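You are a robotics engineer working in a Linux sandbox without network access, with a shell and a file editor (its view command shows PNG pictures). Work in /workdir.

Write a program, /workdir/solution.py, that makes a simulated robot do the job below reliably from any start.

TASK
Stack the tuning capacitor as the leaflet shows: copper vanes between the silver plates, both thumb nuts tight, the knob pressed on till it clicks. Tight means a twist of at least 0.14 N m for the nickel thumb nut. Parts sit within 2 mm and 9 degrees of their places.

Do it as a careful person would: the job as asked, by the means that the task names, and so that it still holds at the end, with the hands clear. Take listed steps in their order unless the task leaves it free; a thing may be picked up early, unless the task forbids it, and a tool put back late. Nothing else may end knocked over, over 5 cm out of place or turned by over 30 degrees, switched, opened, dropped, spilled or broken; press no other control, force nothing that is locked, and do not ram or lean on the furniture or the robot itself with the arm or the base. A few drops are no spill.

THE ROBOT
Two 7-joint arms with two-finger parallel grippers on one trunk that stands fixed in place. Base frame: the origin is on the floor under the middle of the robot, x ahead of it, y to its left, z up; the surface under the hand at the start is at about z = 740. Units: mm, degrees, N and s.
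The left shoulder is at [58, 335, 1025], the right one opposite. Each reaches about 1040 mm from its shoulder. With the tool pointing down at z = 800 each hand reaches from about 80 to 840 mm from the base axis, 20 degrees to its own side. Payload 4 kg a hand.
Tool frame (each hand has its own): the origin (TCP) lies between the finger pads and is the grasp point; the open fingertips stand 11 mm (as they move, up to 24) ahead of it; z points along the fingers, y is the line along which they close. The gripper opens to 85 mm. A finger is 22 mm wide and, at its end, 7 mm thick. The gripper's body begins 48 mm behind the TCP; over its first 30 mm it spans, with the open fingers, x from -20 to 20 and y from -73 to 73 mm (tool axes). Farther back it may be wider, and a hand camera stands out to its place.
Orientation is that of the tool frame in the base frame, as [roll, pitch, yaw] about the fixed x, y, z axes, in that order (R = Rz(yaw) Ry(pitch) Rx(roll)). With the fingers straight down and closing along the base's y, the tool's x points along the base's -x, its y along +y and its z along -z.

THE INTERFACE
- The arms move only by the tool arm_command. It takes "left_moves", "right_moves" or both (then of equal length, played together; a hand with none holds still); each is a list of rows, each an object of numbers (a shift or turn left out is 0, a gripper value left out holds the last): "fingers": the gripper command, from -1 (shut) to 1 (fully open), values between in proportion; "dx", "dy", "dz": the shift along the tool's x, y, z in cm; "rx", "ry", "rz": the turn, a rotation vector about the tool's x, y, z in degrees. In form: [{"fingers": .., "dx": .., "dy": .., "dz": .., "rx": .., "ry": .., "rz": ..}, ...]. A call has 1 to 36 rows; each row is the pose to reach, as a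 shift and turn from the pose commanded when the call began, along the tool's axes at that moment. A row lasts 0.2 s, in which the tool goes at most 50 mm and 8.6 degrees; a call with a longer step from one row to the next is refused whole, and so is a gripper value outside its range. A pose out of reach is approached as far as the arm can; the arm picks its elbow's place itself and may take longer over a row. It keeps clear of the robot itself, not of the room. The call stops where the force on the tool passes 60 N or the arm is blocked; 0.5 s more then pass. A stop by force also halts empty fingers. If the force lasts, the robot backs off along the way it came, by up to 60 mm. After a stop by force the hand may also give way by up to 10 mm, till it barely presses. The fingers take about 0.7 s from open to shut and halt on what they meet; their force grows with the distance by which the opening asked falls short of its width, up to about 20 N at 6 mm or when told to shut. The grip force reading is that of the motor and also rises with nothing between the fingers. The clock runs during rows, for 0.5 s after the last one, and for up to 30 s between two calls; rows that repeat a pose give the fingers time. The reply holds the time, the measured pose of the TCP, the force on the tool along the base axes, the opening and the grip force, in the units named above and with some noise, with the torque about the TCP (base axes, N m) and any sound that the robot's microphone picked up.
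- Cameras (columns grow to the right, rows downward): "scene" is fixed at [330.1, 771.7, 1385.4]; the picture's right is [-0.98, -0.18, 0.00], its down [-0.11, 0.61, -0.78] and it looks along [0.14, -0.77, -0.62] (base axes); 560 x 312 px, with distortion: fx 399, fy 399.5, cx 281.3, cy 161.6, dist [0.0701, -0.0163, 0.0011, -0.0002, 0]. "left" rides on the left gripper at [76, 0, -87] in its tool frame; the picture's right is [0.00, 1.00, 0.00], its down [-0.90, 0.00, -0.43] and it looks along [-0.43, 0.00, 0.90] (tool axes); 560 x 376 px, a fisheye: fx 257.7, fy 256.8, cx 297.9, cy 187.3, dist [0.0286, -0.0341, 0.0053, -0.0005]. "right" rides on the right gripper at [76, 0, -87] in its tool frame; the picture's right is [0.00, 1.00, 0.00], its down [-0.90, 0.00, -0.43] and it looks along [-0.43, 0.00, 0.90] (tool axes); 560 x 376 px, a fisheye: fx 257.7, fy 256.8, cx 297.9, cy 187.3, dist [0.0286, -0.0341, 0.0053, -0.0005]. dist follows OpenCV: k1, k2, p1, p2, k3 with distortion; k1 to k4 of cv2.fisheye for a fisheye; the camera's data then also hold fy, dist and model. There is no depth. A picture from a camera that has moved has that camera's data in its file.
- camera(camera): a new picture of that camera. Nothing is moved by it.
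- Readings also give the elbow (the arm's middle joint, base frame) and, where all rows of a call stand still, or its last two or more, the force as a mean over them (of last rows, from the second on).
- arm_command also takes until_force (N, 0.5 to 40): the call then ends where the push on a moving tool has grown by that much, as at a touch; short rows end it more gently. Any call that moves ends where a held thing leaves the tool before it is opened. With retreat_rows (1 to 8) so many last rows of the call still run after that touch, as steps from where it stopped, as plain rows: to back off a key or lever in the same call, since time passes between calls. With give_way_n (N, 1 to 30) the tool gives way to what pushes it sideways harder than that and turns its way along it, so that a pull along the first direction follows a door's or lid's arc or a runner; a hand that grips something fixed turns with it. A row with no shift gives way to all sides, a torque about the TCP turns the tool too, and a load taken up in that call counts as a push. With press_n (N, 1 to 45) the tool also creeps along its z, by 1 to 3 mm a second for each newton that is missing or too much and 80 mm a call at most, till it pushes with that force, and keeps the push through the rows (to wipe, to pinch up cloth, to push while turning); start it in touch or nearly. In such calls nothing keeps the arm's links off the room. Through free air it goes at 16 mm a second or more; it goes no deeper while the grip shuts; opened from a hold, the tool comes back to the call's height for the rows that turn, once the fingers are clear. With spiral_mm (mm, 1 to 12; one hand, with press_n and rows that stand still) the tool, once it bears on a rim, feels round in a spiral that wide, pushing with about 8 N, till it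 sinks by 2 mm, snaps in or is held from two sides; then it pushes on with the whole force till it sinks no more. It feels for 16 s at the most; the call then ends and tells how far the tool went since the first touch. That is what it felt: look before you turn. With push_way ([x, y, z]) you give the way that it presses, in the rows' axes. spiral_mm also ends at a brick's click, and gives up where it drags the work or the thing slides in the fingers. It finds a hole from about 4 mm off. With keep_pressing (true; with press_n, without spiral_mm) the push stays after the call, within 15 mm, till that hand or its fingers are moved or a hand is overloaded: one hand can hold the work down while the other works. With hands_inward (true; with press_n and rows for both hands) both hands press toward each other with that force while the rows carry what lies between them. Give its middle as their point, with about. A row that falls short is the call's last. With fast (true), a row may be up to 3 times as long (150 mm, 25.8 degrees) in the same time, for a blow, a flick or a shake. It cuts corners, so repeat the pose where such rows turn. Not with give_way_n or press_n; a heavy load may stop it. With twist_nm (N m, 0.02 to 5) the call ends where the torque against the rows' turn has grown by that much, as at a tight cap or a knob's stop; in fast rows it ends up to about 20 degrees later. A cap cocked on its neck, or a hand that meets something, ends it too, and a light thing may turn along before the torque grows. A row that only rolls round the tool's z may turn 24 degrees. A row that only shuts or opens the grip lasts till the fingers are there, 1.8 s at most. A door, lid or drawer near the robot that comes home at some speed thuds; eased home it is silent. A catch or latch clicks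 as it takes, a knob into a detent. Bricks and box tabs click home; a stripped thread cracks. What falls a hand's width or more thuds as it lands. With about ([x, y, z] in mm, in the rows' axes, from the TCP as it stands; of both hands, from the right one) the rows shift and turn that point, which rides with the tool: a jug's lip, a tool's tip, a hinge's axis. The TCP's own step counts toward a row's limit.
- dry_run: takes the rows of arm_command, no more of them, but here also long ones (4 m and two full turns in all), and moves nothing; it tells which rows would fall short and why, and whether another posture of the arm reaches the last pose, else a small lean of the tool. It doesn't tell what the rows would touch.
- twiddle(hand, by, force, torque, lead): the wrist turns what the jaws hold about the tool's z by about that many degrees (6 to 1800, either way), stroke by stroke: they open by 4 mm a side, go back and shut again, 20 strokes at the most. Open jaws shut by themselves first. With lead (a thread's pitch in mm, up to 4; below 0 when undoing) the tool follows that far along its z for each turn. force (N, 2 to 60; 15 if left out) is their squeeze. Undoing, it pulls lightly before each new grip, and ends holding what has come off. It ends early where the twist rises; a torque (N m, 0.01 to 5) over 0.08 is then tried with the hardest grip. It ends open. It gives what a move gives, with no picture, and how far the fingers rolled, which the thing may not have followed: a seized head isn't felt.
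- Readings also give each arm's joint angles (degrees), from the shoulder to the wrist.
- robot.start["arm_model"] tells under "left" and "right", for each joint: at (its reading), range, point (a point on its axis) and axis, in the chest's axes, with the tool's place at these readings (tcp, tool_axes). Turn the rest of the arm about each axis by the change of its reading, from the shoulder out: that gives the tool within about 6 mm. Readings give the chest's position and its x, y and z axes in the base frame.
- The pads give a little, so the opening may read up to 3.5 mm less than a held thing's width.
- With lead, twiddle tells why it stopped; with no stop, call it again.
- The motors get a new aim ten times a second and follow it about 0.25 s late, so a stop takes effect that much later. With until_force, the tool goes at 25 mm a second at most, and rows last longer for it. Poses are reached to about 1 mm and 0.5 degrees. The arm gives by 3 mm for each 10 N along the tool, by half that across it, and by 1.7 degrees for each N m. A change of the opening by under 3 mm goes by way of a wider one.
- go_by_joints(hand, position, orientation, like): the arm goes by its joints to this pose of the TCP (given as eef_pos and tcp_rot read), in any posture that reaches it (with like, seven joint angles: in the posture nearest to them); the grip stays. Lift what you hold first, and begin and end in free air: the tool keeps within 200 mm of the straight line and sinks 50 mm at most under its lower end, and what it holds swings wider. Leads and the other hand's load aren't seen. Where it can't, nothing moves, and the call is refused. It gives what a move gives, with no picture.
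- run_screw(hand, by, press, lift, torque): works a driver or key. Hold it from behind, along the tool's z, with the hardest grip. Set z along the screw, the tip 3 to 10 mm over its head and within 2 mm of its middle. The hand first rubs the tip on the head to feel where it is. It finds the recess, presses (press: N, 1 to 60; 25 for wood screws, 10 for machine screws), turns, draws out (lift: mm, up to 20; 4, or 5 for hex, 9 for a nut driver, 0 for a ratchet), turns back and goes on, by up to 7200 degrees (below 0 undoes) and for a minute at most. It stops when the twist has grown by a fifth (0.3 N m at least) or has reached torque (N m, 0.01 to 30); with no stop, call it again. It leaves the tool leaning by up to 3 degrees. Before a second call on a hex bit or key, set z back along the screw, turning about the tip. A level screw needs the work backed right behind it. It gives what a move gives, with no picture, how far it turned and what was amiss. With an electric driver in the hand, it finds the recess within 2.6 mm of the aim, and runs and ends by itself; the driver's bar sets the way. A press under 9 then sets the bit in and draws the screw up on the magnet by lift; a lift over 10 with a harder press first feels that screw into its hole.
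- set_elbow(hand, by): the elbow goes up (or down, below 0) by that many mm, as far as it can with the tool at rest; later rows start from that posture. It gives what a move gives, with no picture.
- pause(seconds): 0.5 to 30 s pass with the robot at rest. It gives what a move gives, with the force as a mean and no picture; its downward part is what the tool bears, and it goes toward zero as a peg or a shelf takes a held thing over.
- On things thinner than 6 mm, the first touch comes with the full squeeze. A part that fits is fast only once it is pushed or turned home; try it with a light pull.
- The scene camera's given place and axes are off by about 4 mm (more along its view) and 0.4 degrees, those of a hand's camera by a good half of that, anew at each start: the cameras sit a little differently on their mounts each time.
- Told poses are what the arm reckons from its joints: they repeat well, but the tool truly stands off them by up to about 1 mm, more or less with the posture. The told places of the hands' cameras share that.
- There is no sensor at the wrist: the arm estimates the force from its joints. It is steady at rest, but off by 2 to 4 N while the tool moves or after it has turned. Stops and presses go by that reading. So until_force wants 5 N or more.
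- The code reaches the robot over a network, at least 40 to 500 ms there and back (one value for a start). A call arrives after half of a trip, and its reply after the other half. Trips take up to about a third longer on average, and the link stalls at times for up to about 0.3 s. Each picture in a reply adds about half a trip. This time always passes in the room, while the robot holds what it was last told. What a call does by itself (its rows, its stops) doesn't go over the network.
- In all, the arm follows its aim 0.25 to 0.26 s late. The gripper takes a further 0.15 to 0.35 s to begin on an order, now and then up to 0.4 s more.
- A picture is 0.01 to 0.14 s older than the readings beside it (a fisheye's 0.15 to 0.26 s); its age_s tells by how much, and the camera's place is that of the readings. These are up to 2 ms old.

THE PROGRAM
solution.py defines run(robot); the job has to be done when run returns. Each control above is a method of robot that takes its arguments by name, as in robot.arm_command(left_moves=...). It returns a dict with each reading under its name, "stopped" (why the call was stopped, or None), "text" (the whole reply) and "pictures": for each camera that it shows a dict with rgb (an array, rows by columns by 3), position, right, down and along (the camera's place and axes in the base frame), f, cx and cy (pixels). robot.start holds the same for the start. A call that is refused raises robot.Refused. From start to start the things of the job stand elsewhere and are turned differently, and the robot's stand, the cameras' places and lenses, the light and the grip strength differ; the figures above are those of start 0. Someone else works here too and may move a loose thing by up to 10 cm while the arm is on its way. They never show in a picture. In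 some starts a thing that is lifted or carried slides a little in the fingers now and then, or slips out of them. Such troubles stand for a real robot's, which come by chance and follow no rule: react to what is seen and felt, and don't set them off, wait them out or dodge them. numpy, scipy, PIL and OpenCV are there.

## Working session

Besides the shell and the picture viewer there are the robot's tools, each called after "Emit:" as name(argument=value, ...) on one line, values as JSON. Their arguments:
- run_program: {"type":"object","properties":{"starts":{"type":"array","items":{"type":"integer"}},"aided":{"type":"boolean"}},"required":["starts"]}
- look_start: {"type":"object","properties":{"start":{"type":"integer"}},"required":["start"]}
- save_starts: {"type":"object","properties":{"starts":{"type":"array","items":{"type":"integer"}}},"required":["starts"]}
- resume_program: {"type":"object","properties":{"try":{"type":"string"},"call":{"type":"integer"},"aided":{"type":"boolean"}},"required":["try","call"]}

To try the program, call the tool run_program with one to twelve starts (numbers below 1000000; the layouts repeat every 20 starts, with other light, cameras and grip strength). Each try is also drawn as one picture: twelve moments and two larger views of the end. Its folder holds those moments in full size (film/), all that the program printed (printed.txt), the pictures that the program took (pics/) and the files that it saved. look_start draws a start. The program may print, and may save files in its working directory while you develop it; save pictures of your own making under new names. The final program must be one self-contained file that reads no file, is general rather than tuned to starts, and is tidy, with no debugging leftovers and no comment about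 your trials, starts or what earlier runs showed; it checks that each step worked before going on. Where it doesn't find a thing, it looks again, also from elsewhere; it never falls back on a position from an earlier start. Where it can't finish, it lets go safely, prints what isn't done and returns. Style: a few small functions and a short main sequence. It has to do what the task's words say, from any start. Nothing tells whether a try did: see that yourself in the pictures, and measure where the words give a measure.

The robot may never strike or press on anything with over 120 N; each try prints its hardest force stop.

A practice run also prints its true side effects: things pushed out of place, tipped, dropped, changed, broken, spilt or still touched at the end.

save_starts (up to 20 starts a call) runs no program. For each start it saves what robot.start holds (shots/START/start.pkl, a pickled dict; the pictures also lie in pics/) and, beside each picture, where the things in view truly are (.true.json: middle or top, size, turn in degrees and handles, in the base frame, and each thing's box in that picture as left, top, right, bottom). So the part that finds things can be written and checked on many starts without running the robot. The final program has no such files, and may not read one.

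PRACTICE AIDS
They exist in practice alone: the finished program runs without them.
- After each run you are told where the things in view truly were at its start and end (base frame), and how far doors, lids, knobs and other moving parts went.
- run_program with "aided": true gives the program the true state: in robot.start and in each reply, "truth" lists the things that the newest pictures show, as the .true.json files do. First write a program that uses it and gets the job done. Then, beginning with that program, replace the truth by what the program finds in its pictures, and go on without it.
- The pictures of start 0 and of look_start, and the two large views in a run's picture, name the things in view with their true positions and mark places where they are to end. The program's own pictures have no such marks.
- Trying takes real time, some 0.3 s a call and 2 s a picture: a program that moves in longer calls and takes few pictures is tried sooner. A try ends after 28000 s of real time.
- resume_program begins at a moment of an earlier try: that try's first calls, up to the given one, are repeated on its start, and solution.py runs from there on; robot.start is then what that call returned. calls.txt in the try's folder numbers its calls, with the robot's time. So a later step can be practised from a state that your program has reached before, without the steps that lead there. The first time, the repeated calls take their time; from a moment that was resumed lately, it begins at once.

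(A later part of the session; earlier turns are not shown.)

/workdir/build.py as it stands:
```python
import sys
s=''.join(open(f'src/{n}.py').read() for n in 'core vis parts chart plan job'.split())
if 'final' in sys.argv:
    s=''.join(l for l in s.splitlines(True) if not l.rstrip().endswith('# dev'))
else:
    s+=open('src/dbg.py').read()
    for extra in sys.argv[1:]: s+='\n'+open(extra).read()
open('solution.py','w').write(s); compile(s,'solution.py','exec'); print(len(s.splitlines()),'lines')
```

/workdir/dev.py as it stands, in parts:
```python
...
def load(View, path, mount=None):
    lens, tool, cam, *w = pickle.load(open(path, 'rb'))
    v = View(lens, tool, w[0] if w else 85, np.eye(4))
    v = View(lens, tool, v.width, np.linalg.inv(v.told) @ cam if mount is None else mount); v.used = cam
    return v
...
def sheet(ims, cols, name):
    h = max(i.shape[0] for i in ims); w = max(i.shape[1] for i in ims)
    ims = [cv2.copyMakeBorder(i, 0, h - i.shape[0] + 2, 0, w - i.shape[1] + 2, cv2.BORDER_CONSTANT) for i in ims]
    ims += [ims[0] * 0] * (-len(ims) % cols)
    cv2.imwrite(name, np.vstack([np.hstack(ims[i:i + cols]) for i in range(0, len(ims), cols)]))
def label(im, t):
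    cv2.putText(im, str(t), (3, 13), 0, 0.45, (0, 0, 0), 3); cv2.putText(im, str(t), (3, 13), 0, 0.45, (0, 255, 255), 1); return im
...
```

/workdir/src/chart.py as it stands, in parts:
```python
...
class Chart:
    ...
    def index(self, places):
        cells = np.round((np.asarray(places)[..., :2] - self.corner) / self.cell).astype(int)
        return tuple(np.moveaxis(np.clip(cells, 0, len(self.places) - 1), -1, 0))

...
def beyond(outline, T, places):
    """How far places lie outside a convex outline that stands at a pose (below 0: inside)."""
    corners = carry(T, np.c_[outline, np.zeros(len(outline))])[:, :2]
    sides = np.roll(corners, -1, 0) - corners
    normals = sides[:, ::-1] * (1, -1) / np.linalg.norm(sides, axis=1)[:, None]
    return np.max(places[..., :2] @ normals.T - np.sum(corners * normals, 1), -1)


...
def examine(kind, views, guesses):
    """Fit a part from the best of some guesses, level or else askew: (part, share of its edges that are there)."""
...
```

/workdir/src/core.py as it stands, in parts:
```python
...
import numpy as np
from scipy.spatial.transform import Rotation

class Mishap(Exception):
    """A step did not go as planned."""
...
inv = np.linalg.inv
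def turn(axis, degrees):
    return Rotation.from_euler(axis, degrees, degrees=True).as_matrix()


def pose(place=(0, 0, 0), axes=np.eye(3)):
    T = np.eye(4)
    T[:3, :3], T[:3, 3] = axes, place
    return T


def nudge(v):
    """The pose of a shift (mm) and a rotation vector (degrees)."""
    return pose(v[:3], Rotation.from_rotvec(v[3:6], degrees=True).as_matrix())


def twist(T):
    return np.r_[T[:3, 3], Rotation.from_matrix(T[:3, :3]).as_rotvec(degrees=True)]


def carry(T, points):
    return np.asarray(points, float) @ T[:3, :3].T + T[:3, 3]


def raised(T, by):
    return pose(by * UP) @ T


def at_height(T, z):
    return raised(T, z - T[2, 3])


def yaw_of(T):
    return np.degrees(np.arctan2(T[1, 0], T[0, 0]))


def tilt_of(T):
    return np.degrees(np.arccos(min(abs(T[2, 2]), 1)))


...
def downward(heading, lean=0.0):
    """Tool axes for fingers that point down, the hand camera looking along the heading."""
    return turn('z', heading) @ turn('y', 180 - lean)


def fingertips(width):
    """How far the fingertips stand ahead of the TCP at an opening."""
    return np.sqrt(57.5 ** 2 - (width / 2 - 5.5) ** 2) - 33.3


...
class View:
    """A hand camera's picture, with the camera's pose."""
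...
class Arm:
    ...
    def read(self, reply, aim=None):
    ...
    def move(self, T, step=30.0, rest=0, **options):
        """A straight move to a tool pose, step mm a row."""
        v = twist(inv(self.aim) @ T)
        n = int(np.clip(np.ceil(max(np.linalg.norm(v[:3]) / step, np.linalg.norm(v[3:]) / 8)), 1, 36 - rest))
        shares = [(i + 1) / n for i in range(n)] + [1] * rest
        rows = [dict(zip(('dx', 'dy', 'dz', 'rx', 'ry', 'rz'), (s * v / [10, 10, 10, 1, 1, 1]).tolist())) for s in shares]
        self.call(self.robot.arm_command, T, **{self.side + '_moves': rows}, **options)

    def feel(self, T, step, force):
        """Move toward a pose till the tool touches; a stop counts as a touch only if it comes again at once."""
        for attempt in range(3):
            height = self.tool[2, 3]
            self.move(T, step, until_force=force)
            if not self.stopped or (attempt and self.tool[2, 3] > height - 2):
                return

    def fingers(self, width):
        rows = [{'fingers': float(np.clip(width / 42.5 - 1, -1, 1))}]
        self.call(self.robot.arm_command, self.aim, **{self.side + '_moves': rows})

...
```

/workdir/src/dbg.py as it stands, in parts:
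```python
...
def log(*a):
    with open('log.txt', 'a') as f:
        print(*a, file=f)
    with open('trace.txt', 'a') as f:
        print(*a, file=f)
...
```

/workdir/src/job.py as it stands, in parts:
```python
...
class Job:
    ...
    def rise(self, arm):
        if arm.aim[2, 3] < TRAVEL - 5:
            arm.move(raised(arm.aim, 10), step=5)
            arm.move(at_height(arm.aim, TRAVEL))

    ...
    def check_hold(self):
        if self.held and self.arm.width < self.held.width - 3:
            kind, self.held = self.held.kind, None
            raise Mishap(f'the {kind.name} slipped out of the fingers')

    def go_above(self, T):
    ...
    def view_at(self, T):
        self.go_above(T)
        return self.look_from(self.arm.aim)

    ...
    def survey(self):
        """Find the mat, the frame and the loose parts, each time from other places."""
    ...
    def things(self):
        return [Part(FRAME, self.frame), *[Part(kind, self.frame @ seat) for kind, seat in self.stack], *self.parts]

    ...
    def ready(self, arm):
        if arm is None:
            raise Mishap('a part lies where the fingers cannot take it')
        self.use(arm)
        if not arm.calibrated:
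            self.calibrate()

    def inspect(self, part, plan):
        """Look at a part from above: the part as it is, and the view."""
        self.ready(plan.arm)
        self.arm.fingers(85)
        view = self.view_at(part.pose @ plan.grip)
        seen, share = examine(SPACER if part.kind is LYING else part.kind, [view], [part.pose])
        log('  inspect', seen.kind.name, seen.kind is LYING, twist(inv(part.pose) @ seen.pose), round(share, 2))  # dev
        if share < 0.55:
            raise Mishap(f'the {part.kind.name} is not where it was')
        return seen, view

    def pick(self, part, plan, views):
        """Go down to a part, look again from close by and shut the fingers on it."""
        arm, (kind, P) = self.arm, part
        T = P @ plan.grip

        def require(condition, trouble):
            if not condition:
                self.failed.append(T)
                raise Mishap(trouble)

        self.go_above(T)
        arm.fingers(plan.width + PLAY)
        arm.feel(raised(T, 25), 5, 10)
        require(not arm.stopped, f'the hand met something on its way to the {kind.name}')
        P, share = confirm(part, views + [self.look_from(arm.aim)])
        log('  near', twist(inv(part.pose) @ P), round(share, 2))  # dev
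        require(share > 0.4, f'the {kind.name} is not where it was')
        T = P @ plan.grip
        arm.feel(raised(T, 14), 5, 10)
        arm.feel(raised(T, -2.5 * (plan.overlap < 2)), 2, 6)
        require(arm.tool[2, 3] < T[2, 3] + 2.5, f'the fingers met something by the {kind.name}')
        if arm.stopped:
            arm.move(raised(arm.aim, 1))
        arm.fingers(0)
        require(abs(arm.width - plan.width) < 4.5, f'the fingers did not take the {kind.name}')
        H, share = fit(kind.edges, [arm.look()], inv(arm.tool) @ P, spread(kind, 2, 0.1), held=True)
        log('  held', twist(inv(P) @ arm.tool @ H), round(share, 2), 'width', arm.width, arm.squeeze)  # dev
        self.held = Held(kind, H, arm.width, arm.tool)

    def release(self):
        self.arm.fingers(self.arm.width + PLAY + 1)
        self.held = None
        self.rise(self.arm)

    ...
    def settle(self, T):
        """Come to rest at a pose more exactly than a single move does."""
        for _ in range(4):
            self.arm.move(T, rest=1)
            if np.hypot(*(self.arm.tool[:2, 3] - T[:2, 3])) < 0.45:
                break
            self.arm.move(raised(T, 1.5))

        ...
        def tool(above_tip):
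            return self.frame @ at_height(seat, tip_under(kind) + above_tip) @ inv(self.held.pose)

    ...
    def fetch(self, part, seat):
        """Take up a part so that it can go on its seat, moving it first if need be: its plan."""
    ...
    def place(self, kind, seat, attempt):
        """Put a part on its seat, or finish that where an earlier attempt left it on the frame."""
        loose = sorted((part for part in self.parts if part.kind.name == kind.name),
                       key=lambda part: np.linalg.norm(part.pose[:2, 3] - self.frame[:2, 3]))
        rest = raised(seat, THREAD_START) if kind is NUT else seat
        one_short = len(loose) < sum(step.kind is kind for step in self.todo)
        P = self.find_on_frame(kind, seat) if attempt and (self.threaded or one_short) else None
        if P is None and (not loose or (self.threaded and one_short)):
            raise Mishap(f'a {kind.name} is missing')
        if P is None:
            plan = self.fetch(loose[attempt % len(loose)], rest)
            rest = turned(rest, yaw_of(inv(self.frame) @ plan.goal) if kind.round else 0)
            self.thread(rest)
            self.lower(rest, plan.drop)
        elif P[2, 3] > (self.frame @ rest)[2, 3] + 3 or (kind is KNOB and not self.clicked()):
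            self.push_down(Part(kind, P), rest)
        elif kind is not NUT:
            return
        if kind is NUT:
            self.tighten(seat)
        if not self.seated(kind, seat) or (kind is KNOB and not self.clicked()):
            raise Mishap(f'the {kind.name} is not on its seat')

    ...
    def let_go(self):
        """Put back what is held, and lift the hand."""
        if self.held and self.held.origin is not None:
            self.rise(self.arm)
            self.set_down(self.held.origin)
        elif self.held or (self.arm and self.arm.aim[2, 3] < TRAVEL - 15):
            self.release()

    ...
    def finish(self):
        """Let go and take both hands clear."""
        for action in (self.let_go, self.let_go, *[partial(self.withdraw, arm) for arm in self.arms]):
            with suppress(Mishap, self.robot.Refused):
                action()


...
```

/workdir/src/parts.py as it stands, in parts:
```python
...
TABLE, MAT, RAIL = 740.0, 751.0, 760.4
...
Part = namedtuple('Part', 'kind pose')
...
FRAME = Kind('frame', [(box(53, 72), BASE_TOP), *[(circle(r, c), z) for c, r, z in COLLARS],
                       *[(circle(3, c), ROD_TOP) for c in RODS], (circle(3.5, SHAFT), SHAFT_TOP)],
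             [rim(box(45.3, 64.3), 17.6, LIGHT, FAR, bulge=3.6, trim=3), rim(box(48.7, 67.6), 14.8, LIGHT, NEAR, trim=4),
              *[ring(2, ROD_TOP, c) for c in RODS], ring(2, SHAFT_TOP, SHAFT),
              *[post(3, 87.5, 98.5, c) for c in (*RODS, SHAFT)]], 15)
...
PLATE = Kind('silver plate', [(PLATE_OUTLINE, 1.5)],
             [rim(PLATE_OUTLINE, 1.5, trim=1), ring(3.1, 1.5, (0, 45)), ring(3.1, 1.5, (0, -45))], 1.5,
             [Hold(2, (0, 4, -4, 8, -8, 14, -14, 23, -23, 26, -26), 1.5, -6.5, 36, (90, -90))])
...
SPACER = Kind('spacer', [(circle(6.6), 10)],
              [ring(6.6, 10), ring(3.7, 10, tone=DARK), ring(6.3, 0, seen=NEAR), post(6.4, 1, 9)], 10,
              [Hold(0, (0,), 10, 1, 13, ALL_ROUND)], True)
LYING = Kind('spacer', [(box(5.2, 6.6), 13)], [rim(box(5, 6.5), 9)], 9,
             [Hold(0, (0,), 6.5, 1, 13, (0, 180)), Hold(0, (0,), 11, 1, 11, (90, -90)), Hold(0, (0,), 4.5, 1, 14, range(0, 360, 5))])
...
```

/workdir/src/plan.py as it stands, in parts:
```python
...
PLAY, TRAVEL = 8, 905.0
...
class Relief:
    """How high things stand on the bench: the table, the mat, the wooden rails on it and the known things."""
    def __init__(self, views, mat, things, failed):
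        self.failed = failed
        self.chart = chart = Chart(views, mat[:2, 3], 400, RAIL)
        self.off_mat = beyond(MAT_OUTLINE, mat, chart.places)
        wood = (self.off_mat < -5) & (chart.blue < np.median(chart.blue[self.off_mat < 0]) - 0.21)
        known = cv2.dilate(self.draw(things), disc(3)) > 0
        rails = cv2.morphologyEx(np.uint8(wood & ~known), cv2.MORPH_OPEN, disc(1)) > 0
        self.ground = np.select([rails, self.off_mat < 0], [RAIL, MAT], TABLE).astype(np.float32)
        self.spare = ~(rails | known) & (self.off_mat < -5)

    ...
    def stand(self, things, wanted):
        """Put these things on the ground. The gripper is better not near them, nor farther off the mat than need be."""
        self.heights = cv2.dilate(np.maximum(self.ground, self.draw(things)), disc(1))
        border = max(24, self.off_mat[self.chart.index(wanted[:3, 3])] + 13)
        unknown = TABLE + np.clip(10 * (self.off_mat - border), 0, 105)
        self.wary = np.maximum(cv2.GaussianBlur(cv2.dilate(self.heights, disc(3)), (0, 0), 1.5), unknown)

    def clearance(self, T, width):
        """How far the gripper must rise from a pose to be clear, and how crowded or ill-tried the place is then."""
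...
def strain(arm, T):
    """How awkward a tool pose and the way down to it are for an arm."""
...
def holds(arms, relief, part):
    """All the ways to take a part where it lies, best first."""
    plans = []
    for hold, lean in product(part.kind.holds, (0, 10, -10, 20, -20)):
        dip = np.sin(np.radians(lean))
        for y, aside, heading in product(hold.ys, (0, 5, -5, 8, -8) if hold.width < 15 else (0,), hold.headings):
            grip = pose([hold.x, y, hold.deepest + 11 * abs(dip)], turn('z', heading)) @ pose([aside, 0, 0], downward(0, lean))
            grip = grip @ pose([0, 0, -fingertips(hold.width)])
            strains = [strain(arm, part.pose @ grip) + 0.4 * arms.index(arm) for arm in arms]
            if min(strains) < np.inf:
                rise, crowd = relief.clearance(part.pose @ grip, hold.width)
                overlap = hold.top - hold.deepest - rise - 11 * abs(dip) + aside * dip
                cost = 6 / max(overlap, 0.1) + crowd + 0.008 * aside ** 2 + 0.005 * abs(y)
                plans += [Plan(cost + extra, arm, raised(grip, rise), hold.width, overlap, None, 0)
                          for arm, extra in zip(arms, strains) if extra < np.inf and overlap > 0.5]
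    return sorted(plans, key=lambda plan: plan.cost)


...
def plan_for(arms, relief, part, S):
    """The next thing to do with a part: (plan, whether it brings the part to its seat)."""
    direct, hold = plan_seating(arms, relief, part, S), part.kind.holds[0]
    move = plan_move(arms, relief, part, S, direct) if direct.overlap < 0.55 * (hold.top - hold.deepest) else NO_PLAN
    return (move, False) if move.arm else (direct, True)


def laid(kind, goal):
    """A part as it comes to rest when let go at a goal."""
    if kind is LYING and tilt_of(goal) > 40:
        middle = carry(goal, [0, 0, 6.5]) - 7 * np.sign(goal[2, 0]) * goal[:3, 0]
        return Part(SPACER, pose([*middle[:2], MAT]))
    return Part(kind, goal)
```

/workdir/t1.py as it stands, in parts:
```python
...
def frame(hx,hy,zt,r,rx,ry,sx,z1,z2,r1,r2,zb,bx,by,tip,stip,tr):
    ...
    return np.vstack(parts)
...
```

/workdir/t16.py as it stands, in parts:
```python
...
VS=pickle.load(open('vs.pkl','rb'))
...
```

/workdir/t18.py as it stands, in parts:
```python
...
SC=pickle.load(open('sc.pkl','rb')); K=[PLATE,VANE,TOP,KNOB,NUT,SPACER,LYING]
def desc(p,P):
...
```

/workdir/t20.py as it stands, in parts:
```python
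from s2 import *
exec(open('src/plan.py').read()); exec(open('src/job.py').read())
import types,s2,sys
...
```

Emit:
run_program(starts=[45,48])

```text
start 45: the program ran to its end; ended at 359 s after 218 calls; force stops 0; side effects: none; picture: runs/023_start45/film.png
truly, at the start (base frame, mm): capacitor frame middle [456.0, 85.0, 802.0], turned -90.0 degrees; fixed plate middle [325.0, 280.0, 761.0], turned -90.0 degrees; brass spacer middle [330.0, 28.0, 756.0], turned 34.0 degrees; brass spacer middle [610.0, 166.0, 745.0], turned -71.0 degrees; copper moving vane middle [326.0, -120.0, 757.0], turned -90.0 degrees; fixed plate middle [395.0, 280.0, 761.0], turned -90.0 degrees; brass spacer middle [279.0, 91.0, 756.0], turned 87.0 degrees; brass spacer middle [385.0, 182.0, 756.0], turned -72.0 degrees; copper moving vane middle [414.0, -120.0, 757.0], turned -90.0 degrees; fixed plate middle [465.0, 280.0, 761.0], turned -90.0 degrees; brass spacer middle [275.0, 19.0, 756.0], turned 38.0 degrees; brass spacer middle [593.0, 2.0, 756.0], turned 33.0 degrees; copper moving vane middle [502.0, -120.0, 757.0], turned -90.0 degrees; fixed plate middle [535.0, 280.0, 761.0], turned -90.0 degrees; brass spacer middle [475.0, 178.0, 756.0], turned -156.0 degrees; brass spacer middle [242.0, 199.0, 745.0], turned 43.0 degrees
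truly, at the end (base frame, mm): capacitor frame middle [456.0, 85.0, 802.0], turned -90.0 degrees; fixed plate middle [325.0, 280.0, 761.0], turned -90.0 degrees; brass spacer middle [330.0, 28.0, 756.0], turned 34.0 degrees; brass spacer middle [610.0, 166.0, 745.0], turned -71.0 degrees; copper moving vane middle [326.0, -120.0, 757.0], turned -90.0 degrees; fixed plate middle [395.0, 280.0, 761.0], turned -90.0 degrees; brass spacer middle [279.0, 91.0, 756.0], turned 87.0 degrees; brass spacer middle [385.0, 182.0, 756.0], turned -72.0 degrees; copper moving vane middle [414.0, -120.0, 757.0], turned -90.0 degrees; fixed plate middle [465.0, 280.0, 761.0], turned -90.0 degrees; brass spacer middle [275.0, 19.0, 756.0], turned 38.0 degrees; brass spacer middle [593.0, 2.0, 756.0], turned 33.0 degrees; copper moving vane middle [481.0, -128.0, 757.0], turned -73.0 degrees; fixed plate middle [544.0, -47.0, 752.0], turned -90.0 degrees; brass spacer middle [475.0, 178.0, 756.0], turned -156.0 degrees; brass spacer middle [242.0, 199.0, 745.0], turned 43.0 degrees
0.5 (37.8, 34.6) 0 touch -0.4 | w38.4 F2 N0.2 | w35.5 F2 N3.4
     w35.5 N1.1 F[ 0.7 -0.6  2.2] off [-0.8  8.2 -0.3] 0.97
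     w35.5 N2.5 F[-0.8 -5.3  4.5] off [-0.6  2.2 -0.3] 0.98
     w35.5 N1.9 F[-3.  -1.8  9.2] off [ 0.7  0.5 -4.9] 0.20
     w37.6 N1.1 F[ 1.4  3.4 10.9] off [0.9 4.7 0.7] 0.96 plate off [0.6 4.6 0.5]
1.5 (37.8, 34.6) 0 touch -0.3 | w38.4 F2 N0.7 | w35.5 F4 N6.4
     w34.9 N5.5 F[ 2.6 -2.6  7.6] off [-0.1  0.6 -0.7] 1.00
     w34.3 N3.6 F[-1.   6.5 16.6] off [ 0.3  0.3 -1.7] 0.73
     w34.9 N0.0 F[ 0.  -0.4  1.7] off [0.4 2.3 3.1] 0.79
     w34.9 N0.1 F[ 0.2 -2.8  3.9] off [-4.3 -2.8 -3.2] 0.10 plate off [ -0.8  -9.3 -20.2]
1.5 (38.3, 35.2) 0 touch -0.4 | w38.8 F3 N0.3 | w35.5 F5 N5.4
     w38.4 N0.0 F[ 0.5 -1.7  1.7] off [ 0.2  0.7 -8.6] 0.76
     w36.0 N0.5 F[ 1.4 -5.   5.3] off [ 1.  -7.5 -7.4] 0.81
     w36.0 N1.2 F[ 0.1 -0.3 11. ] off [ 1.9 -0.3  1.3] 0.12
     w36.4 N3.0 F[ 4.6  3.2 15.9] off [ 1.3 -1.7 -4.3] 0.75 plate off [-3.4 -2.2 -3.2]
1 (37.8, 34.6) 20 touch -0.4 | w38.1 F2 N0.1 | w35.5 F3 N16.6
     w35.2 N0.3 F[-1.1 -0.5  5.4] off [0.4 1.7 1.6] 0.21
     w35.5 N1.4 F[-1.   5.1 12.8] off [-2.6  1.3  5.3] 0.26
     w34.3 N1.4 F[ 5.   3.5 14.3] off [0.  0.2 0.6] 0.16
     w36.0 N2.7 F[-3.8 -2.2 15.5] off [-0.2  2.1  2.6] 0.19 plate off [-7.7  3.2 -8.4]
1 top 0 touch 1.3
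     w50.0 N0.8 F[ 0.3 -0.6  0.6] off [-7.4 -0.2 -5.4] 0.76
     w50.0 N0.0 F[-0.5 -3.3  2.5] off [-4.7 -7.9 -4.3] 0.64
     w50.0 N0.4 F[-0.8 -1.8  5. ] off [ -9.8   3.9 -22.5] 0.53
     w50.0 N0.1 F[ 3.  -0.5  1.8] off [-6.5 -9.6 -7.2] 0.91 plate off [-7.7 -9.7 -7.1]
3 top 0 touch 1.2
     w50.3 N1.9 F[-1.5 -1.1 11.6] off [-0.9 -2.6 -2.7] 0.44
     w51.2 N3.7 F[-1.2  5.9 13.6] off [-1.9  1.4 -3. ] 0.74
     w50.8 N4.1 F[ 2.3  3.7 14.8] off [-0.9  0.2 -4.1] 0.29
     w51.7 N4.7 F[-5.8 -4.  19.5] off [-1.  -2.8 -0.3] 0.25 plate off [ 7.2 -0.1  1.9]

start 48: the program ran to its end; ended at 356 s after 217 calls; force stops 0; side effects: none; picture: runs/023_start48/film.png
truly, at the start (base frame, mm): capacitor frame middle [456.0, 85.0, 802.0], turned -90.0 degrees; fixed plate middle [325.0, 280.0, 761.0], turned -90.0 degrees; brass spacer middle [485.0, 355.0, 756.0], turned 88.0 degrees; brass spacer middle [612.0, 324.0, 745.0], turned 72.0 degrees; copper moving vane middle [326.0, -120.0, 757.0], turned -90.0 degrees; fixed plate middle [395.0, 280.0, 761.0], turned -90.0 degrees; brass spacer middle [252.0, 346.0, 745.0], turned 107.0 degrees; brass spacer middle [279.0, 183.0, 756.0], turned 104.0 degrees; copper moving vane middle [414.0, -120.0, 757.0], turned -90.0 degrees; fixed plate middle [465.0, 280.0, 761.0], turned -90.0 degrees; brass spacer middle [613.0, 225.0, 745.0], turned -23.0 degrees; brass spacer middle [580.0, 270.0, 756.0], turned -166.0 degrees; copper moving vane middle [502.0, -120.0, 757.0], turned -90.0 degrees; fixed plate middle [535.0, 280.0, 761.0], turned -90.0 degrees; brass spacer middle [553.0, -88.0, 756.0], turned -116.0 degrees; brass spacer middle [246.0, -130.0, 745.0], turned 103.0 degrees
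truly, at the end (base frame, mm): capacitor frame middle [456.0, 85.0, 802.0], turned -90.0 degrees; fixed plate middle [325.0, 280.0, 761.0], turned -90.0 degrees; brass spacer middle [485.0, 355.0, 756.0], turned 88.0 degrees; copper moving vane middle [326.0, -120.0, 757.0], turned -90.0 degrees; fixed plate middle [395.0, 280.0, 761.0], turned -90.0 degrees; brass spacer middle [252.0, 346.0, 745.0], turned 107.0 degrees; brass spacer middle [279.0, 183.0, 756.0], turned 104.0 degrees; copper moving vane middle [414.0, -120.0, 757.0], turned -90.0 degrees; fixed plate middle [465.0, 280.0, 761.0], turned -90.0 degrees; brass spacer middle [613.0, 225.0, 745.0], turned -23.0 degrees; brass spacer middle [580.0, 270.0, 756.0], turned -166.0 degrees; copper moving vane middle [502.0, -120.0, 757.0], turned -90.0 degrees; fixed plate middle [342.0, 56.0, 752.0], turned -89.0 degrees; brass spacer middle [553.0, -88.0, 756.0], turned -116.0 degrees; brass spacer middle [246.0, -130.0, 745.0], turned 103.0 degrees; top plate middle [554.0, 85.0, 764.0], turned -90.0 degrees
0.5 (37.8, 34.6) 0 touch 0.0 | w38.1 F2 N0.0 | w35.6 F4 N2.8
     w34.4 N0.7 F[0.2 0.4 2.1] off [ 0.3 -0.1 -0.2] 0.71
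     w34.7 N1.4 F[ 0.2 -2.7  8.2] off [-0.2 -1.4 -0.4] 0.61
     w35.3 N2.4 F[-4.1 -0.1 14.1] off [-2.6 -2.2  0.4] 0.26
     w37.2 N3.3 F[ 3.5  5.1 18.4] off [-1.  -1.8 -0.2] 0.84 plate off [-1.9 -1.   0.1]
1.5 (37.8, 34.6) 0 touch 0.1 | w38.1 F2 N0.5 | w35.6 F4 N2.5
     w48.7 N0.0 F[-0.9  0.1  0.4] off [ 2.7 -1.7 -1.9] 0.97
     w35.6 N0.7 F[1.  2.  6.8] off [ 1.3  3.3 -2.6] 0.97
     w36.1 N2.5 F[ 2.7  2.2 14.4] off [-2.8 -2.9  2.5] 0.33
     w38.1 N3.9 F[-1.2 -8.8 17.5] off [0.4 0.5 2.2] 0.83 plate off [1.8 0.3 2. ]
1.5 (38.3, 35.2) 0 touch -0.1 | w38.1 F2 N0.1 | w36.1 F3 N1.0
     w36.1 N0.9 F[-1.6  7.  12.4] off [-0.1  5.3  0.6] 0.96
     w36.4 N2.4 F[-1.4 -8.6 16.1] off [ 0.2 -1.8 -0.4] 0.58
     w38.1 N6.7 F[-7.8 -3.6 24.4] off [-0.4 -2.7 -2.4] 0.25
     w42.0 N7.6 F[ 4.2 10.7 26.4] off [-3.  -6.5 -1.4] 0.60 plate off [-5.9 -7.4 -0.7]
1 (37.8, 34.6) 20 touch -0.1 | w38.4 F3 N1.0 | w35.6 F3 N2.3
     w35.6 N2.2 F[ 0.5 -3.1  4.8] off [-0.  1. -0.] 0.95
     w35.6 N2.0 F[ 0.1  5.7 12.2] off [-0.3  0.7 -0.1] 0.72
     w38.1 N5.5 F[ 6.5 -0.7 13.8] off [0.7 0.9 0.3] 0.91
     w37.5 N5.7 F[-5.9 -7.5 18.7] off [-0.6  0.2 -0.1] 0.72 plate off [0.2 1.1 0.1]
1 top 0 touch 1.4
     w50.4 N0.4 F[-0.1  0.8  2.3] off [-3.6 -1.6 -0.4] 0.61
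     w50.4 N0.1 F[-1.5 -2.8  1.8] off [-3.2 -0.1 -0.1] 0.68
     w50.4 N0.6 F[-2.4 -0.2  3.1] off [-4.2  5.3  1.9] 0.20
     w50.7 N1.1 F[-0.1 -0.3  3. ] off [-3.4 -0.9 -0.6] 0.69 plate off [ -4.3 -11.3  -0.9]
3 top 0 touch 1.4
     w52.1 N2.0 F[-1.5 -2.7 11.3] off [-0.5 -3.7  0. ] 0.47
     w53.5 N6.1 F[ 1.3  5.3 16.4] off [-1.2  1.2 -1.3] 0.64
     w50.1 N0.1 F[ 0.5 -0.3  2.1] off [0.4 1.1 2.5] 1.00
     w51.2 N2.4 F[ 0.  -2.6  9.7] off [ 1.2 -4.7  0.9] 0.78 plate off [ 1.  -4.4  0.9]
```

```bash
cd /workdir && cp -r src old4 && grep -h "  plan" runs/01[6-9]*/log.txt | grep -o " w[0-9.]* ov[0-3]\.[0-9]" | sort | uniq -c; cat t18.py; cat dev.py; cat t24.py | head -40
```

```text
      1  w13 ov3.9
      1  w14 ov2.5
      4  w14 ov3.0
     15  w36 ov0.9
      1  w36 ov1.4
      1  w36 ov2.2
      1  w36 ov3.4
      1  w36 ov3.7
      1  w36 ov3.8
from t16 import *
exec(open('src/plan.py').read())
import types
def trace(a): pass
st=pickle.load(open('shots/0/start.pkl','rb'))
rb=types.SimpleNamespace(start=st); L,R=Arm(rb,'left'),Arm(rb,'right')
SC=pickle.load(open('sc.pkl','rb')); K=[PLATE,VANE,TOP,KNOB,NUT,SPACER,LYING]
def desc(p,P):
    if p is None or p.arm is None: return 'NONE'
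    def hl(T): return f"h{np.degrees(np.arctan2(-T[1,0],-T[0,0])):.0f}/l{np.degrees(np.arcsin(-T[2,0])):.0f}"
    return f"{p.arm.side[0]} c{p.cost:.1f} w{p.width} ov{p.overlap:.1f} at{carry(p.grip,[0,0,fingertips(p.width)])[:2].round()} {hl(P@p.grip)}>{hl(p.goal@p.grip)} drop{p.drop:.1f}"
if __name__=='__main__':
 for s in map(int,sys.argv[2:]):
    M,F,parts=SC[s]; parts=[Part(K[i],P) for i,P in parts]; vs=[View(*a) for a in VS[s]]
    rel=Relief(vs,M,[(FRAME,F)]+parts,[]); stack=[]; t=time.time(); print('start',s)
    for kind,seat in leaflet():
        part=min((p for p in parts if p.kind.name==kind.name),key=lambda p:np.linalg.norm(p.pose[:2,3]-F[:2,3])); parts=[p for p in parts if p is not part]
        S=F@(raised(seat,5.5) if kind is NUT else seat)
        if 0: cv2.imwrite('v/p1.png',np.clip((rel.heights[::-1,::-1]-735)*7,0,255)[150:650,50:750])
        txt=''; odd=False
        for i in range(3):
            rel.stand([(FRAME,F)]+parts+stack,part.pose); p,final=plan_for([L,R],rel,part,S)
            if final: break
            txt+=f'{part.pose[:2,3].round()} MOVE '+desc(p,part.pose)+' | '; odd|=kind not in (PLATE,TOP) or p.overlap<4
            part=laid(part.kind,p.goal)
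        if sys.argv[1]=='all' or odd or p.cost>3 or p.overlap<6: print(' ',kind.name[:6],txt or part.pose[:3,3].round(),desc(p,part.pose)[:60])
        stack.append(Part(kind,F@seat))
    print('  t',round(time.time()-t))
import pickle, numpy as np, cv2
np.set_printoptions(precision=2, suppress=True, linewidth=200)
def load(View, path, mount=None):
    lens, tool, cam, *w = pickle.load(open(path, 'rb'))
    v = View(lens, tool, w[0] if w else 85, np.eye(4))
    v = View(lens, tool, v.width, np.linalg.inv(v.told) @ cam if mount is None else mount); v.used = cam
    return v
def bgr(im): return np.ascontiguousarray(np.clip(im, 0, 255).astype(np.uint8)[:, :, ::-1])
def sheet(ims, cols, name):
    h = max(i.shape[0] for i in ims); w = max(i.shape[1] for i in ims)
    ims = [cv2.copyMakeBorder(i, 0, h - i.shape[0] + 2, 0, w - i.shape[1] + 2, cv2.BORDER_CONSTANT) for i in ims]
    ims += [ims[0] * 0] * (-len(ims) % cols)
    cv2.imwrite(name, np.vstack([np.hstack(ims[i:i + cols]) for i in range(0, len(ims), cols)]))
def label(im, t):
    cv2.putText(im, str(t), (3, 13), 0, 0.45, (0, 0, 0), 3); cv2.putText(im, str(t), (3, 13), 0, 0.45, (0, 255, 255), 1); return im
def overlay(v, model, T, find_edges, carry, zoom=3, margin=12, reach=1.5, size=None, centre=None):
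    pts, n, found, c, ok = find_edges(v, model, T, reach)
    px = v.project(carry(T, pts))
    if len(px) == 0: px = v.project(carry(T, model[:, :3])); found = px; c = np.zeros(len(px))
    lo = np.floor(px.min(0) - margin); hi = px.max(0) + margin
    if size: lo = np.floor(((lo + hi) / 2 if centre is None else centre) - np.array(size) / 2); hi = lo + size
    M = np.array([[zoom, 0, -lo[0] * zoom], [0, zoom, -lo[1] * zoom]], float)
    im = cv2.warpAffine(bgr(v.rgb), M, tuple(((hi - lo) * zoom).astype(int)), flags=cv2.INTER_CUBIC)
    for p, f, k in zip(px, found, c):
        good = k > 7 and np.linalg.norm(p - f) < 0.9
        cv2.circle(im, tuple(np.round((p - lo) * zoom * 8).astype(int)), 8, (0, 255, 0) if good else (0, 0, 255), -1, cv2.LINE_AA, 3)
    return im
# plans for all off-mat spacers
import re
from t18 import *
for s in SC:
    M,F,parts=SC[s]; parts=[Part(K[i],P) for i,P in parts]; vs=[View(*a) for a in VS[s]]
    rel=Relief(vs,M,[(FRAME,F)]+parts,[])
    for part in parts:
        off=beyond(MAT_OUTLINE,M,part.pose[:3,3])
        if off>0:
            rel.stand([(FRAME,F)]+[p for p in parts if p is not part and p.kind is not PLATE],part.pose); t=time.time()
            p,final=plan_for([L,R],rel,part,F@pose([15,45,67.8]))
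            tip=carry(part.pose@p.grip,[0,0,fingertips(p.width)]) if p.arm else np.zeros(3)
            print(s,'L' if part.kind is LYING else 'U',part.pose[:2,3].round(),f'off{off:.0f}/{beyond(MAT_OUTLINE,M,tip):.0f}',re.sub(r' at\[.*?\]|>.*','',desc(p,part.pose)),f'{time.time()-t:.0f}s',end=' | ')
    print()
```

```bash
cd /workdir && python - <<'EOF'
import re
def sub(path, old, new):
    s=open(path).read(); assert s.count(old)==1,(path,old,s.count(old)); open(path,'w').write(s.replace(old,new))
sub('src/core.py','from scipy.spatial','from scipy.ndimage import grey_erosion\nfrom scipy.spatial')
sub('src/plan.py','        self.failed = failed\n','        self.mat, self.failed = mat, failed\n')
sub('src/plan.py','and overlap > 0.5]','and overlap > 2]')
sub('src/plan.py','''def laid(kind, goal):''','''def way_to_edge(arms, relief, P):
    """The first poses on a flat plate's clearest way to a long side of the mat, where nearly half of it overhangs."""
    grid = 4.9 * np.mgrid[-44:45, -64:65, 0:1][..., 0].transpose(1, 2, 0)
    places, turns = carry(relief.mat, grid), [pose(axes=turn('z', yaw)) for yaw in range(0, 360, 15)]
    cells = relief.chart.index(places)
    fixed = (relief.ground[cells] > MAT) | (relief.heights[cells] > MAT + 20) | (np.abs(grid[..., 1]) > 280)
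    blocked = cv2.GaussianBlur((relief.heights[cells] > MAT + 1) + 10.0 * fixed, (0, 0), 1.2)
    far = np.all([np.abs(np.linalg.norm((places - arm.shoulder)[..., :2], axis=2) - 490) > 190 for arm in arms], 0)
    covered = [cv2.filter2D(blocked, -1, 1.0 * (beyond(PLATE.outline, T, grid[32:57, 52:77]) < 4)) for T in turns]
    toll, grid = (0.1 + 20 * far + np.array(covered))[:, 12:-12], grid[12:-12]
    steps = np.array(list(product((-1, 0, 1), repeat=3)))
    lengths = np.linalg.norm(steps * (2, 1, 1), axis=1)
    cost = np.full(toll.shape, 1e6)
    cost[6::12, ::64] = 15 * toll[6::12, ::64]
    for _ in range(90):
        cost = np.minimum(cost, toll + grey_erosion(np.pad(cost, ((1, 1), (0, 0), (0, 0)), 'wrap'), structure=-lengths.reshape(3, 3, 3))[1:-1])
    way, here = [pose([*P[:2, 3], MAT], turn('z', yaw_of(P)))], inv(relief.mat) @ P
    cell = np.r_[round(yaw_of(here) / 15), np.round((here[:2, 3] - grid[0, 0, :2]) / 4.9)].astype(int)
    for _ in range(9):
        near = np.ravel_multi_index((cell + steps).T, cost.shape, mode=('wrap', 'clip', 'clip'))
        cell = np.unravel_index(near[np.argmin(cost.flat[near] + lengths)], cost.shape)
        way.append(relief.mat @ pose(grid[cell[1:]]) @ turns[cell[0]])
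    return way


def laid(kind, goal):''')
EOF
cat > t25.py <<'EOF'
# drag paths offline
from t18 import *
rng=np.random.default_rng(int(sys.argv[1])); ims=[]
for s in map(int,sys.argv[2:]):
    M,F,parts=SC[s]; parts=[Part(K[i],P) for i,P in parts]; vs=[View(*a) for a in VS[s]]
    rel=Relief(vs,M,[(FRAME,F)]+parts,[])
    rel.stand([(FRAME,F)]+parts,F)
    im=cv2.cvtColor(np.uint8(np.clip((rel.heights-735)*7,0,255)),cv2.COLOR_GRAY2BGR)
    for k in range(2):
        while True:
            P=at_height(M@pose([rng.uniform(-120,120),rng.uniform(-60,170),0],turn('z',rng.uniform(0,360))),MAT)
            if rel.heights[beyond(PLATE.outline,P,rel.chart.places)<0].max()<MAT+1: break
        t=time.time(); n=0; P0=P
        for n in range(10):
            rel.stand([(FRAME,F)]+parts,P); p,final=plan_for([L,R],rel,Part(PLATE,P),F@pose([15,0,66.3]))
            if p.arm: break
            way=way_to_edge([L,R],rel,P)
            for Q in way[::3]:
                cv2.polylines(im,[np.int32(np.column_stack(rel.chart.index(carry(Q,np.c_[PLATE.outline,np.zeros(6)]))[::-1]))],True,((0,0,255),(0,255,0))[k],1)
            P=way[-1]
        print(s,P0[:2,3].round(),n,'strokes',P[:2,3].round(),final,desc(p,P),f'{time.time()-t:.0f}s')
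    ims.append(label(im[180:620,80:720].copy(),s))
sheet(ims,2,'v/s.png')
EOF
python t25.py 0 0 2 13 18
```

```text
Traceback (most recent call last):
  File "/workdir/t25.py", line 5, in <module>
    M,F,parts=SC[s]; parts=[Part(K[i],P) for i,P in parts]; vs=[View(*a) for a in VS[s]]
              ~~^^^
KeyError: 0
```

```bash
cd /workdir && python -c "
import pickle; print(list(pickle.load(open('sc.pkl','rb'))))"; python t25.py 0 2 3 13 18
```

```text
[2, 3, 6, 9, 10, 13, 14, 15, 16, 18]
2 [341. 172.] 2 strokes [279. 161.] True l c2.1 w36 ov6.1 at[  2. -23.] h180/l10>h-90/l10 drop7.9 1s
2 [317. 111.] 1 strokes [278. 112.] True l c2.0 w36 ov6.1 at[ 2. 23.] h180/l10>h90/l10 drop7.9 1s
3 [329. 112.] 1 strokes [283. 114.] True l c1.8 w36 ov6.1 at[ 2. 26.] h180/l10>h90/l10 drop0.0 1s
3 [332. 139.] 2 strokes [278. 138.] True l c2.1 w36 ov6.1 at[  2. -23.] h180/l10>h-90/l10 drop7.9 1s
13 [509. 137.] 2 strokes [591. 192.] True l c2.2 w36 ov6.1 at[ 2. 26.] h180/l-10>h92/l-10 drop0.0 1s
13 [539. 182.] 1 strokes [582. 192.] False l c8.3 w36 ov2.0 at[ 2. 23.] h180/l10>h180/l10 drop0.0 1s
18 [685. 157.] 5 strokes [477. 189.] True l c1.9 w36 ov6.1 at[  2. -23.] h180/l10>h-163/l10 drop7.9 3s
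18 [545. 194.] 2 strokes [477. 189.] True l c2.2 w36 ov6.1 at[ 2. 23.] h180/l10>h17/l10 drop7.9 1s
```

View /workdir/v/s.png

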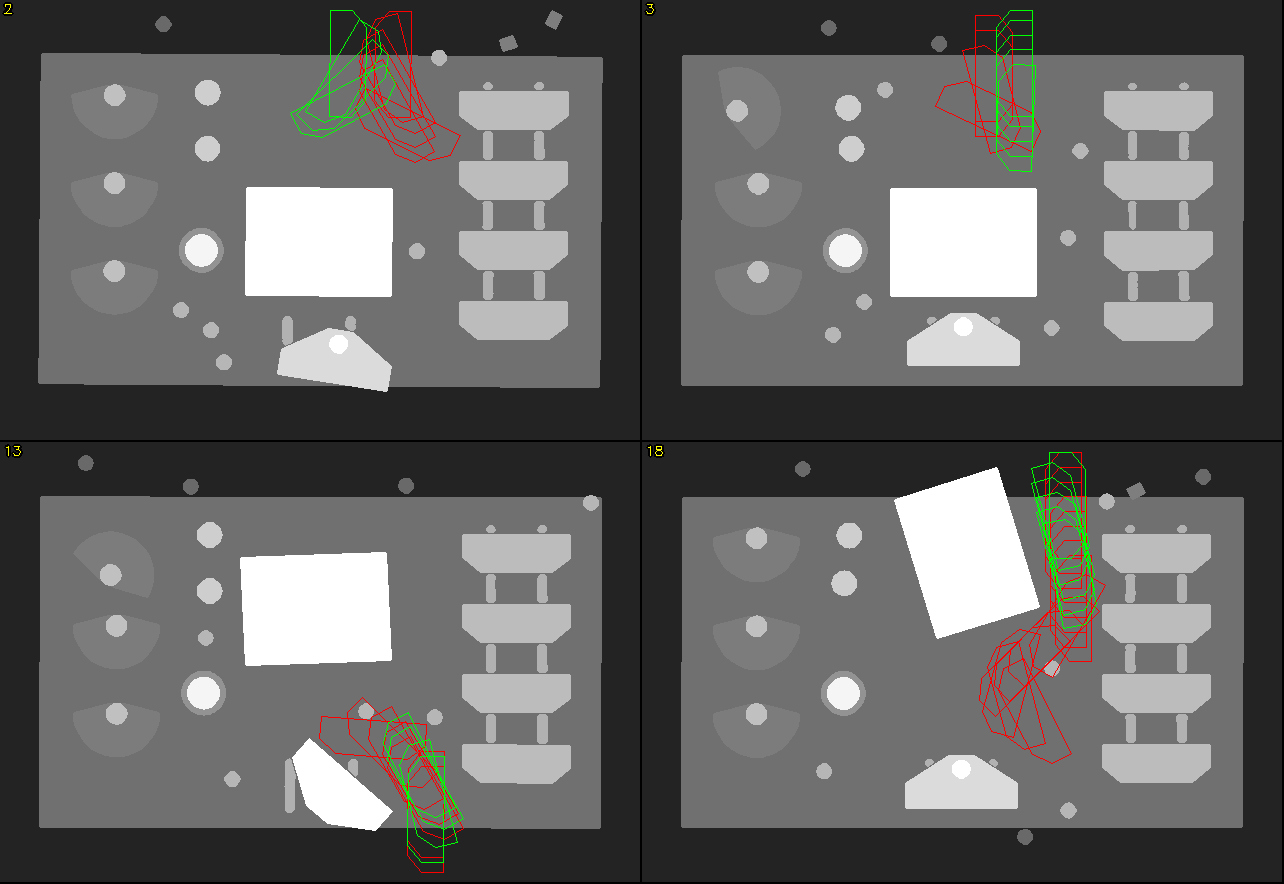

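```bash
cd /workdir && grep "  plan" runs/01[6-9]*/log.txt | grep " w36 ov[23]" | cut -c1-140; python - <<'EOF'
def sub(path, old, new):
    s=open(path).read(); assert s.count(old)==1,(path,old,s.count(old)); open(path,'w').write(s.replace(old,new))
J='src/job.py'
sub(J,'''    def inspect(self, part, plan):
        """Look at a part from above: the part as it is, and the view."""
        self.ready(plan.arm)
        self.arm.fingers(85)
        view = self.view_at(part.pose @ plan.grip)
        seen, share = examine(SPACER if part.kind is LYING else part.kind, [view], [part.pose])
        log('  inspect', seen.kind.name, seen.kind is LYING, twist(inv(part.pose) @ seen.pose), round(share, 2))  # dev
        if share < 0.55:
            raise Mishap(f'the {part.kind.name} is not where it was')
        return seen, view
''','''    def inspect(self, kind, guesses, grip):
        """Look from above at a part that should lie at one of some poses: the part as it is, and the view."""
        self.rise(self.arm)
        self.arm.fingers(85)
        view = self.view_at(guesses[-1] @ grip)
        seen, share = examine(SPACER if kind is LYING else kind, [view], guesses)
        log('  inspect', seen.kind.name, seen.kind is LYING, twist(inv(guesses[-1]) @ seen.pose), round(share, 2))  # dev
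        if share < 0.55:
            raise Mishap(f'the {kind.name} is not where it was')
        return seen, view

    def drag(self, P):
        """Press the fingertips on a plate that lies too flat for them and draw it some way: the plate as it lies then."""
        way = way_to_edge(self.arms, self.relief, P)
        grips = [pose([2, 0, 1.5 + fingertips(46)], downward(heading)) for heading in (0, 180)]
        choices = [(sum(strain(arm, Q @ grip) + self.relief.clearance(raised(Q @ grip, 10), 46)[0] for Q in way), arm, grip)
                   for arm in self.arms for grip in grips]
        cost, arm, grip = min(choices, key=lambda choice: choice[0] + (choice[1] is not self.arm))
        self.ready(arm if cost < np.inf else None)
        self.go_above(way[0] @ grip)
        arm.fingers(46)
        arm.feel(raised(way[0] @ grip, 30), 5, 10)
        arm.feel(raised(way[0] @ grip, -8), 1.5, 5)
        log('  drag', twist(P), '>', twist(way[-1]), round(cost, 1), 'touch', round(arm.tool[2, 3] - (way[0] @ grip)[2, 3], 1))  # dev
        arm.move(raised(arm.aim, -2.5))
        for here, there in zip(way, way[1:]):
            arm.move(there @ inv(here) @ arm.aim, step=5, until_force=20)
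            if arm.stopped:
                break
        return self.inspect(PLATE, way, grip)[0]
''')
sub(J,'''        arm.feel(raised(T, -2.5 * (plan.overlap < 2)), 2, 6)
''','''        arm.feel(T, 2, 6)
''')
sub(J,'''        for _ in range(4):
            self.relief.stand(self.things(), part.pose)
            part, view = self.inspect(part, plan_for(self.arms, self.relief, part, self.frame @ seat)[0])
            plan, final = plan_for(self.arms, self.relief, part, self.frame @ seat)
''','''        for _ in range(12 if part.kind is PLATE else 4):
            self.relief.stand(self.things(), part.pose)
            plan = plan_for(self.arms, self.relief, part, self.frame @ seat)[0]
            if part.kind is PLATE and plan.arm is None:
                part = self.drag(part.pose)
                continue
            self.ready(plan.arm)
            part, view = self.inspect(part.kind, [part.pose], plan.grip)
            plan, final = plan_for(self.arms, self.relief, part, self.frame @ seat)
''')
sub(J,'''                       key=lambda part: np.linalg.norm(part.pose[:2, 3] - self.frame[:2, 3]))''',
'''                       key=lambda part: (kind is PLATE and part.pose[2, 3] < RAIL - 2, np.linalg.norm((part.pose - self.frame)[:2, 3])))''')
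sub('src/plan.py','and overlap > 2]','and overlap > 0.4 * (hold.top - hold.deepest)]')
EOF
cat > x_flat.py <<'EOF'
def run(robot):
    """Dev: let plates fall from a little height at chance places, fetch each and put it back on the rails."""
    job = Job(robot); job.survey()
    rng = np.random.default_rng(int(robot.start['pictures']['left']['f'] * 100))
    seat = job.todo[0].pose
    part = sorted([p for p in job.parts if p.kind is PLATE], key=lambda p: np.linalg.norm(p.pose[:2, 3] - job.frame[:2, 3]))[0]
    home = part.pose
    job.fetch(part, seat)
    for n in range(3):
        if not job.held: break
        A = at_height(job.arm.tool, TRAVEL); goal = job.frame[:2, 3] + rng.uniform(-60, 60, 2)
        A[:2, 3] = home[:2, 3] + rng.uniform(0.35, 0.65) * (goal - home[:2, 3])
        job.go_above(A); job.arm.move(A @ nudge(np.r_[0, 0, 0, 0, rng.uniform(-15, 15), rng.uniform(-40, 40)]))
        job.release(); t = job.arm.reply['t']
        for attempt in range(4):
            try:
                job.let_go(); job.survey()
                loose = [p for p in job.parts if p.kind is PLATE]
                part = max(loose, key=lambda p: abs(p.pose[1, 3] - home[1, 3]) + 3 * tilt_of(p.pose))
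                print(n, len(loose), 'lies', part.pose[:3, 3].round(), round(yaw_of(part.pose)), 'tilt', round(tilt_of(part.pose)), end=' ')
                plan = job.fetch(part, seat); job.rise(job.arm); job.check_hold()
                print('taken', round(plan.overlap, 1), 'in', round(job.arm.reply['t'] - t), 's'); break
            except Mishap as e:
                print('MISHAP', e)
    job.finish()
EOF
python build.py x_flat.py
```

```text
runs/019_start43/log.txt:  plan True [471. 188. 764.] l c2.0 w36 ov3.7 at[ 2. 26.] h78/l-14>h90/l0 drop0.0 v94
runs/019_start43/log.txt:  plan False [364. 212. 757.] l c2.2 w36 ov3.4 at[ 2. 26.] h79/l15>h79/l15 drop0.0 v183
runs/019_start43/log.txt:  plan True [361. 195. 754.] l c1.8 w36 ov3.8 at[  2. -26.] h-100/l2>h-90/l0 drop0.0 v186
runs/019_start55/log.txt:  plan False [356. 164. 756.] l c3.1 w36 ov2.2 at[ 2. 23.] h68/l15>h68/l15 drop0.0 v177
1233 lines
```

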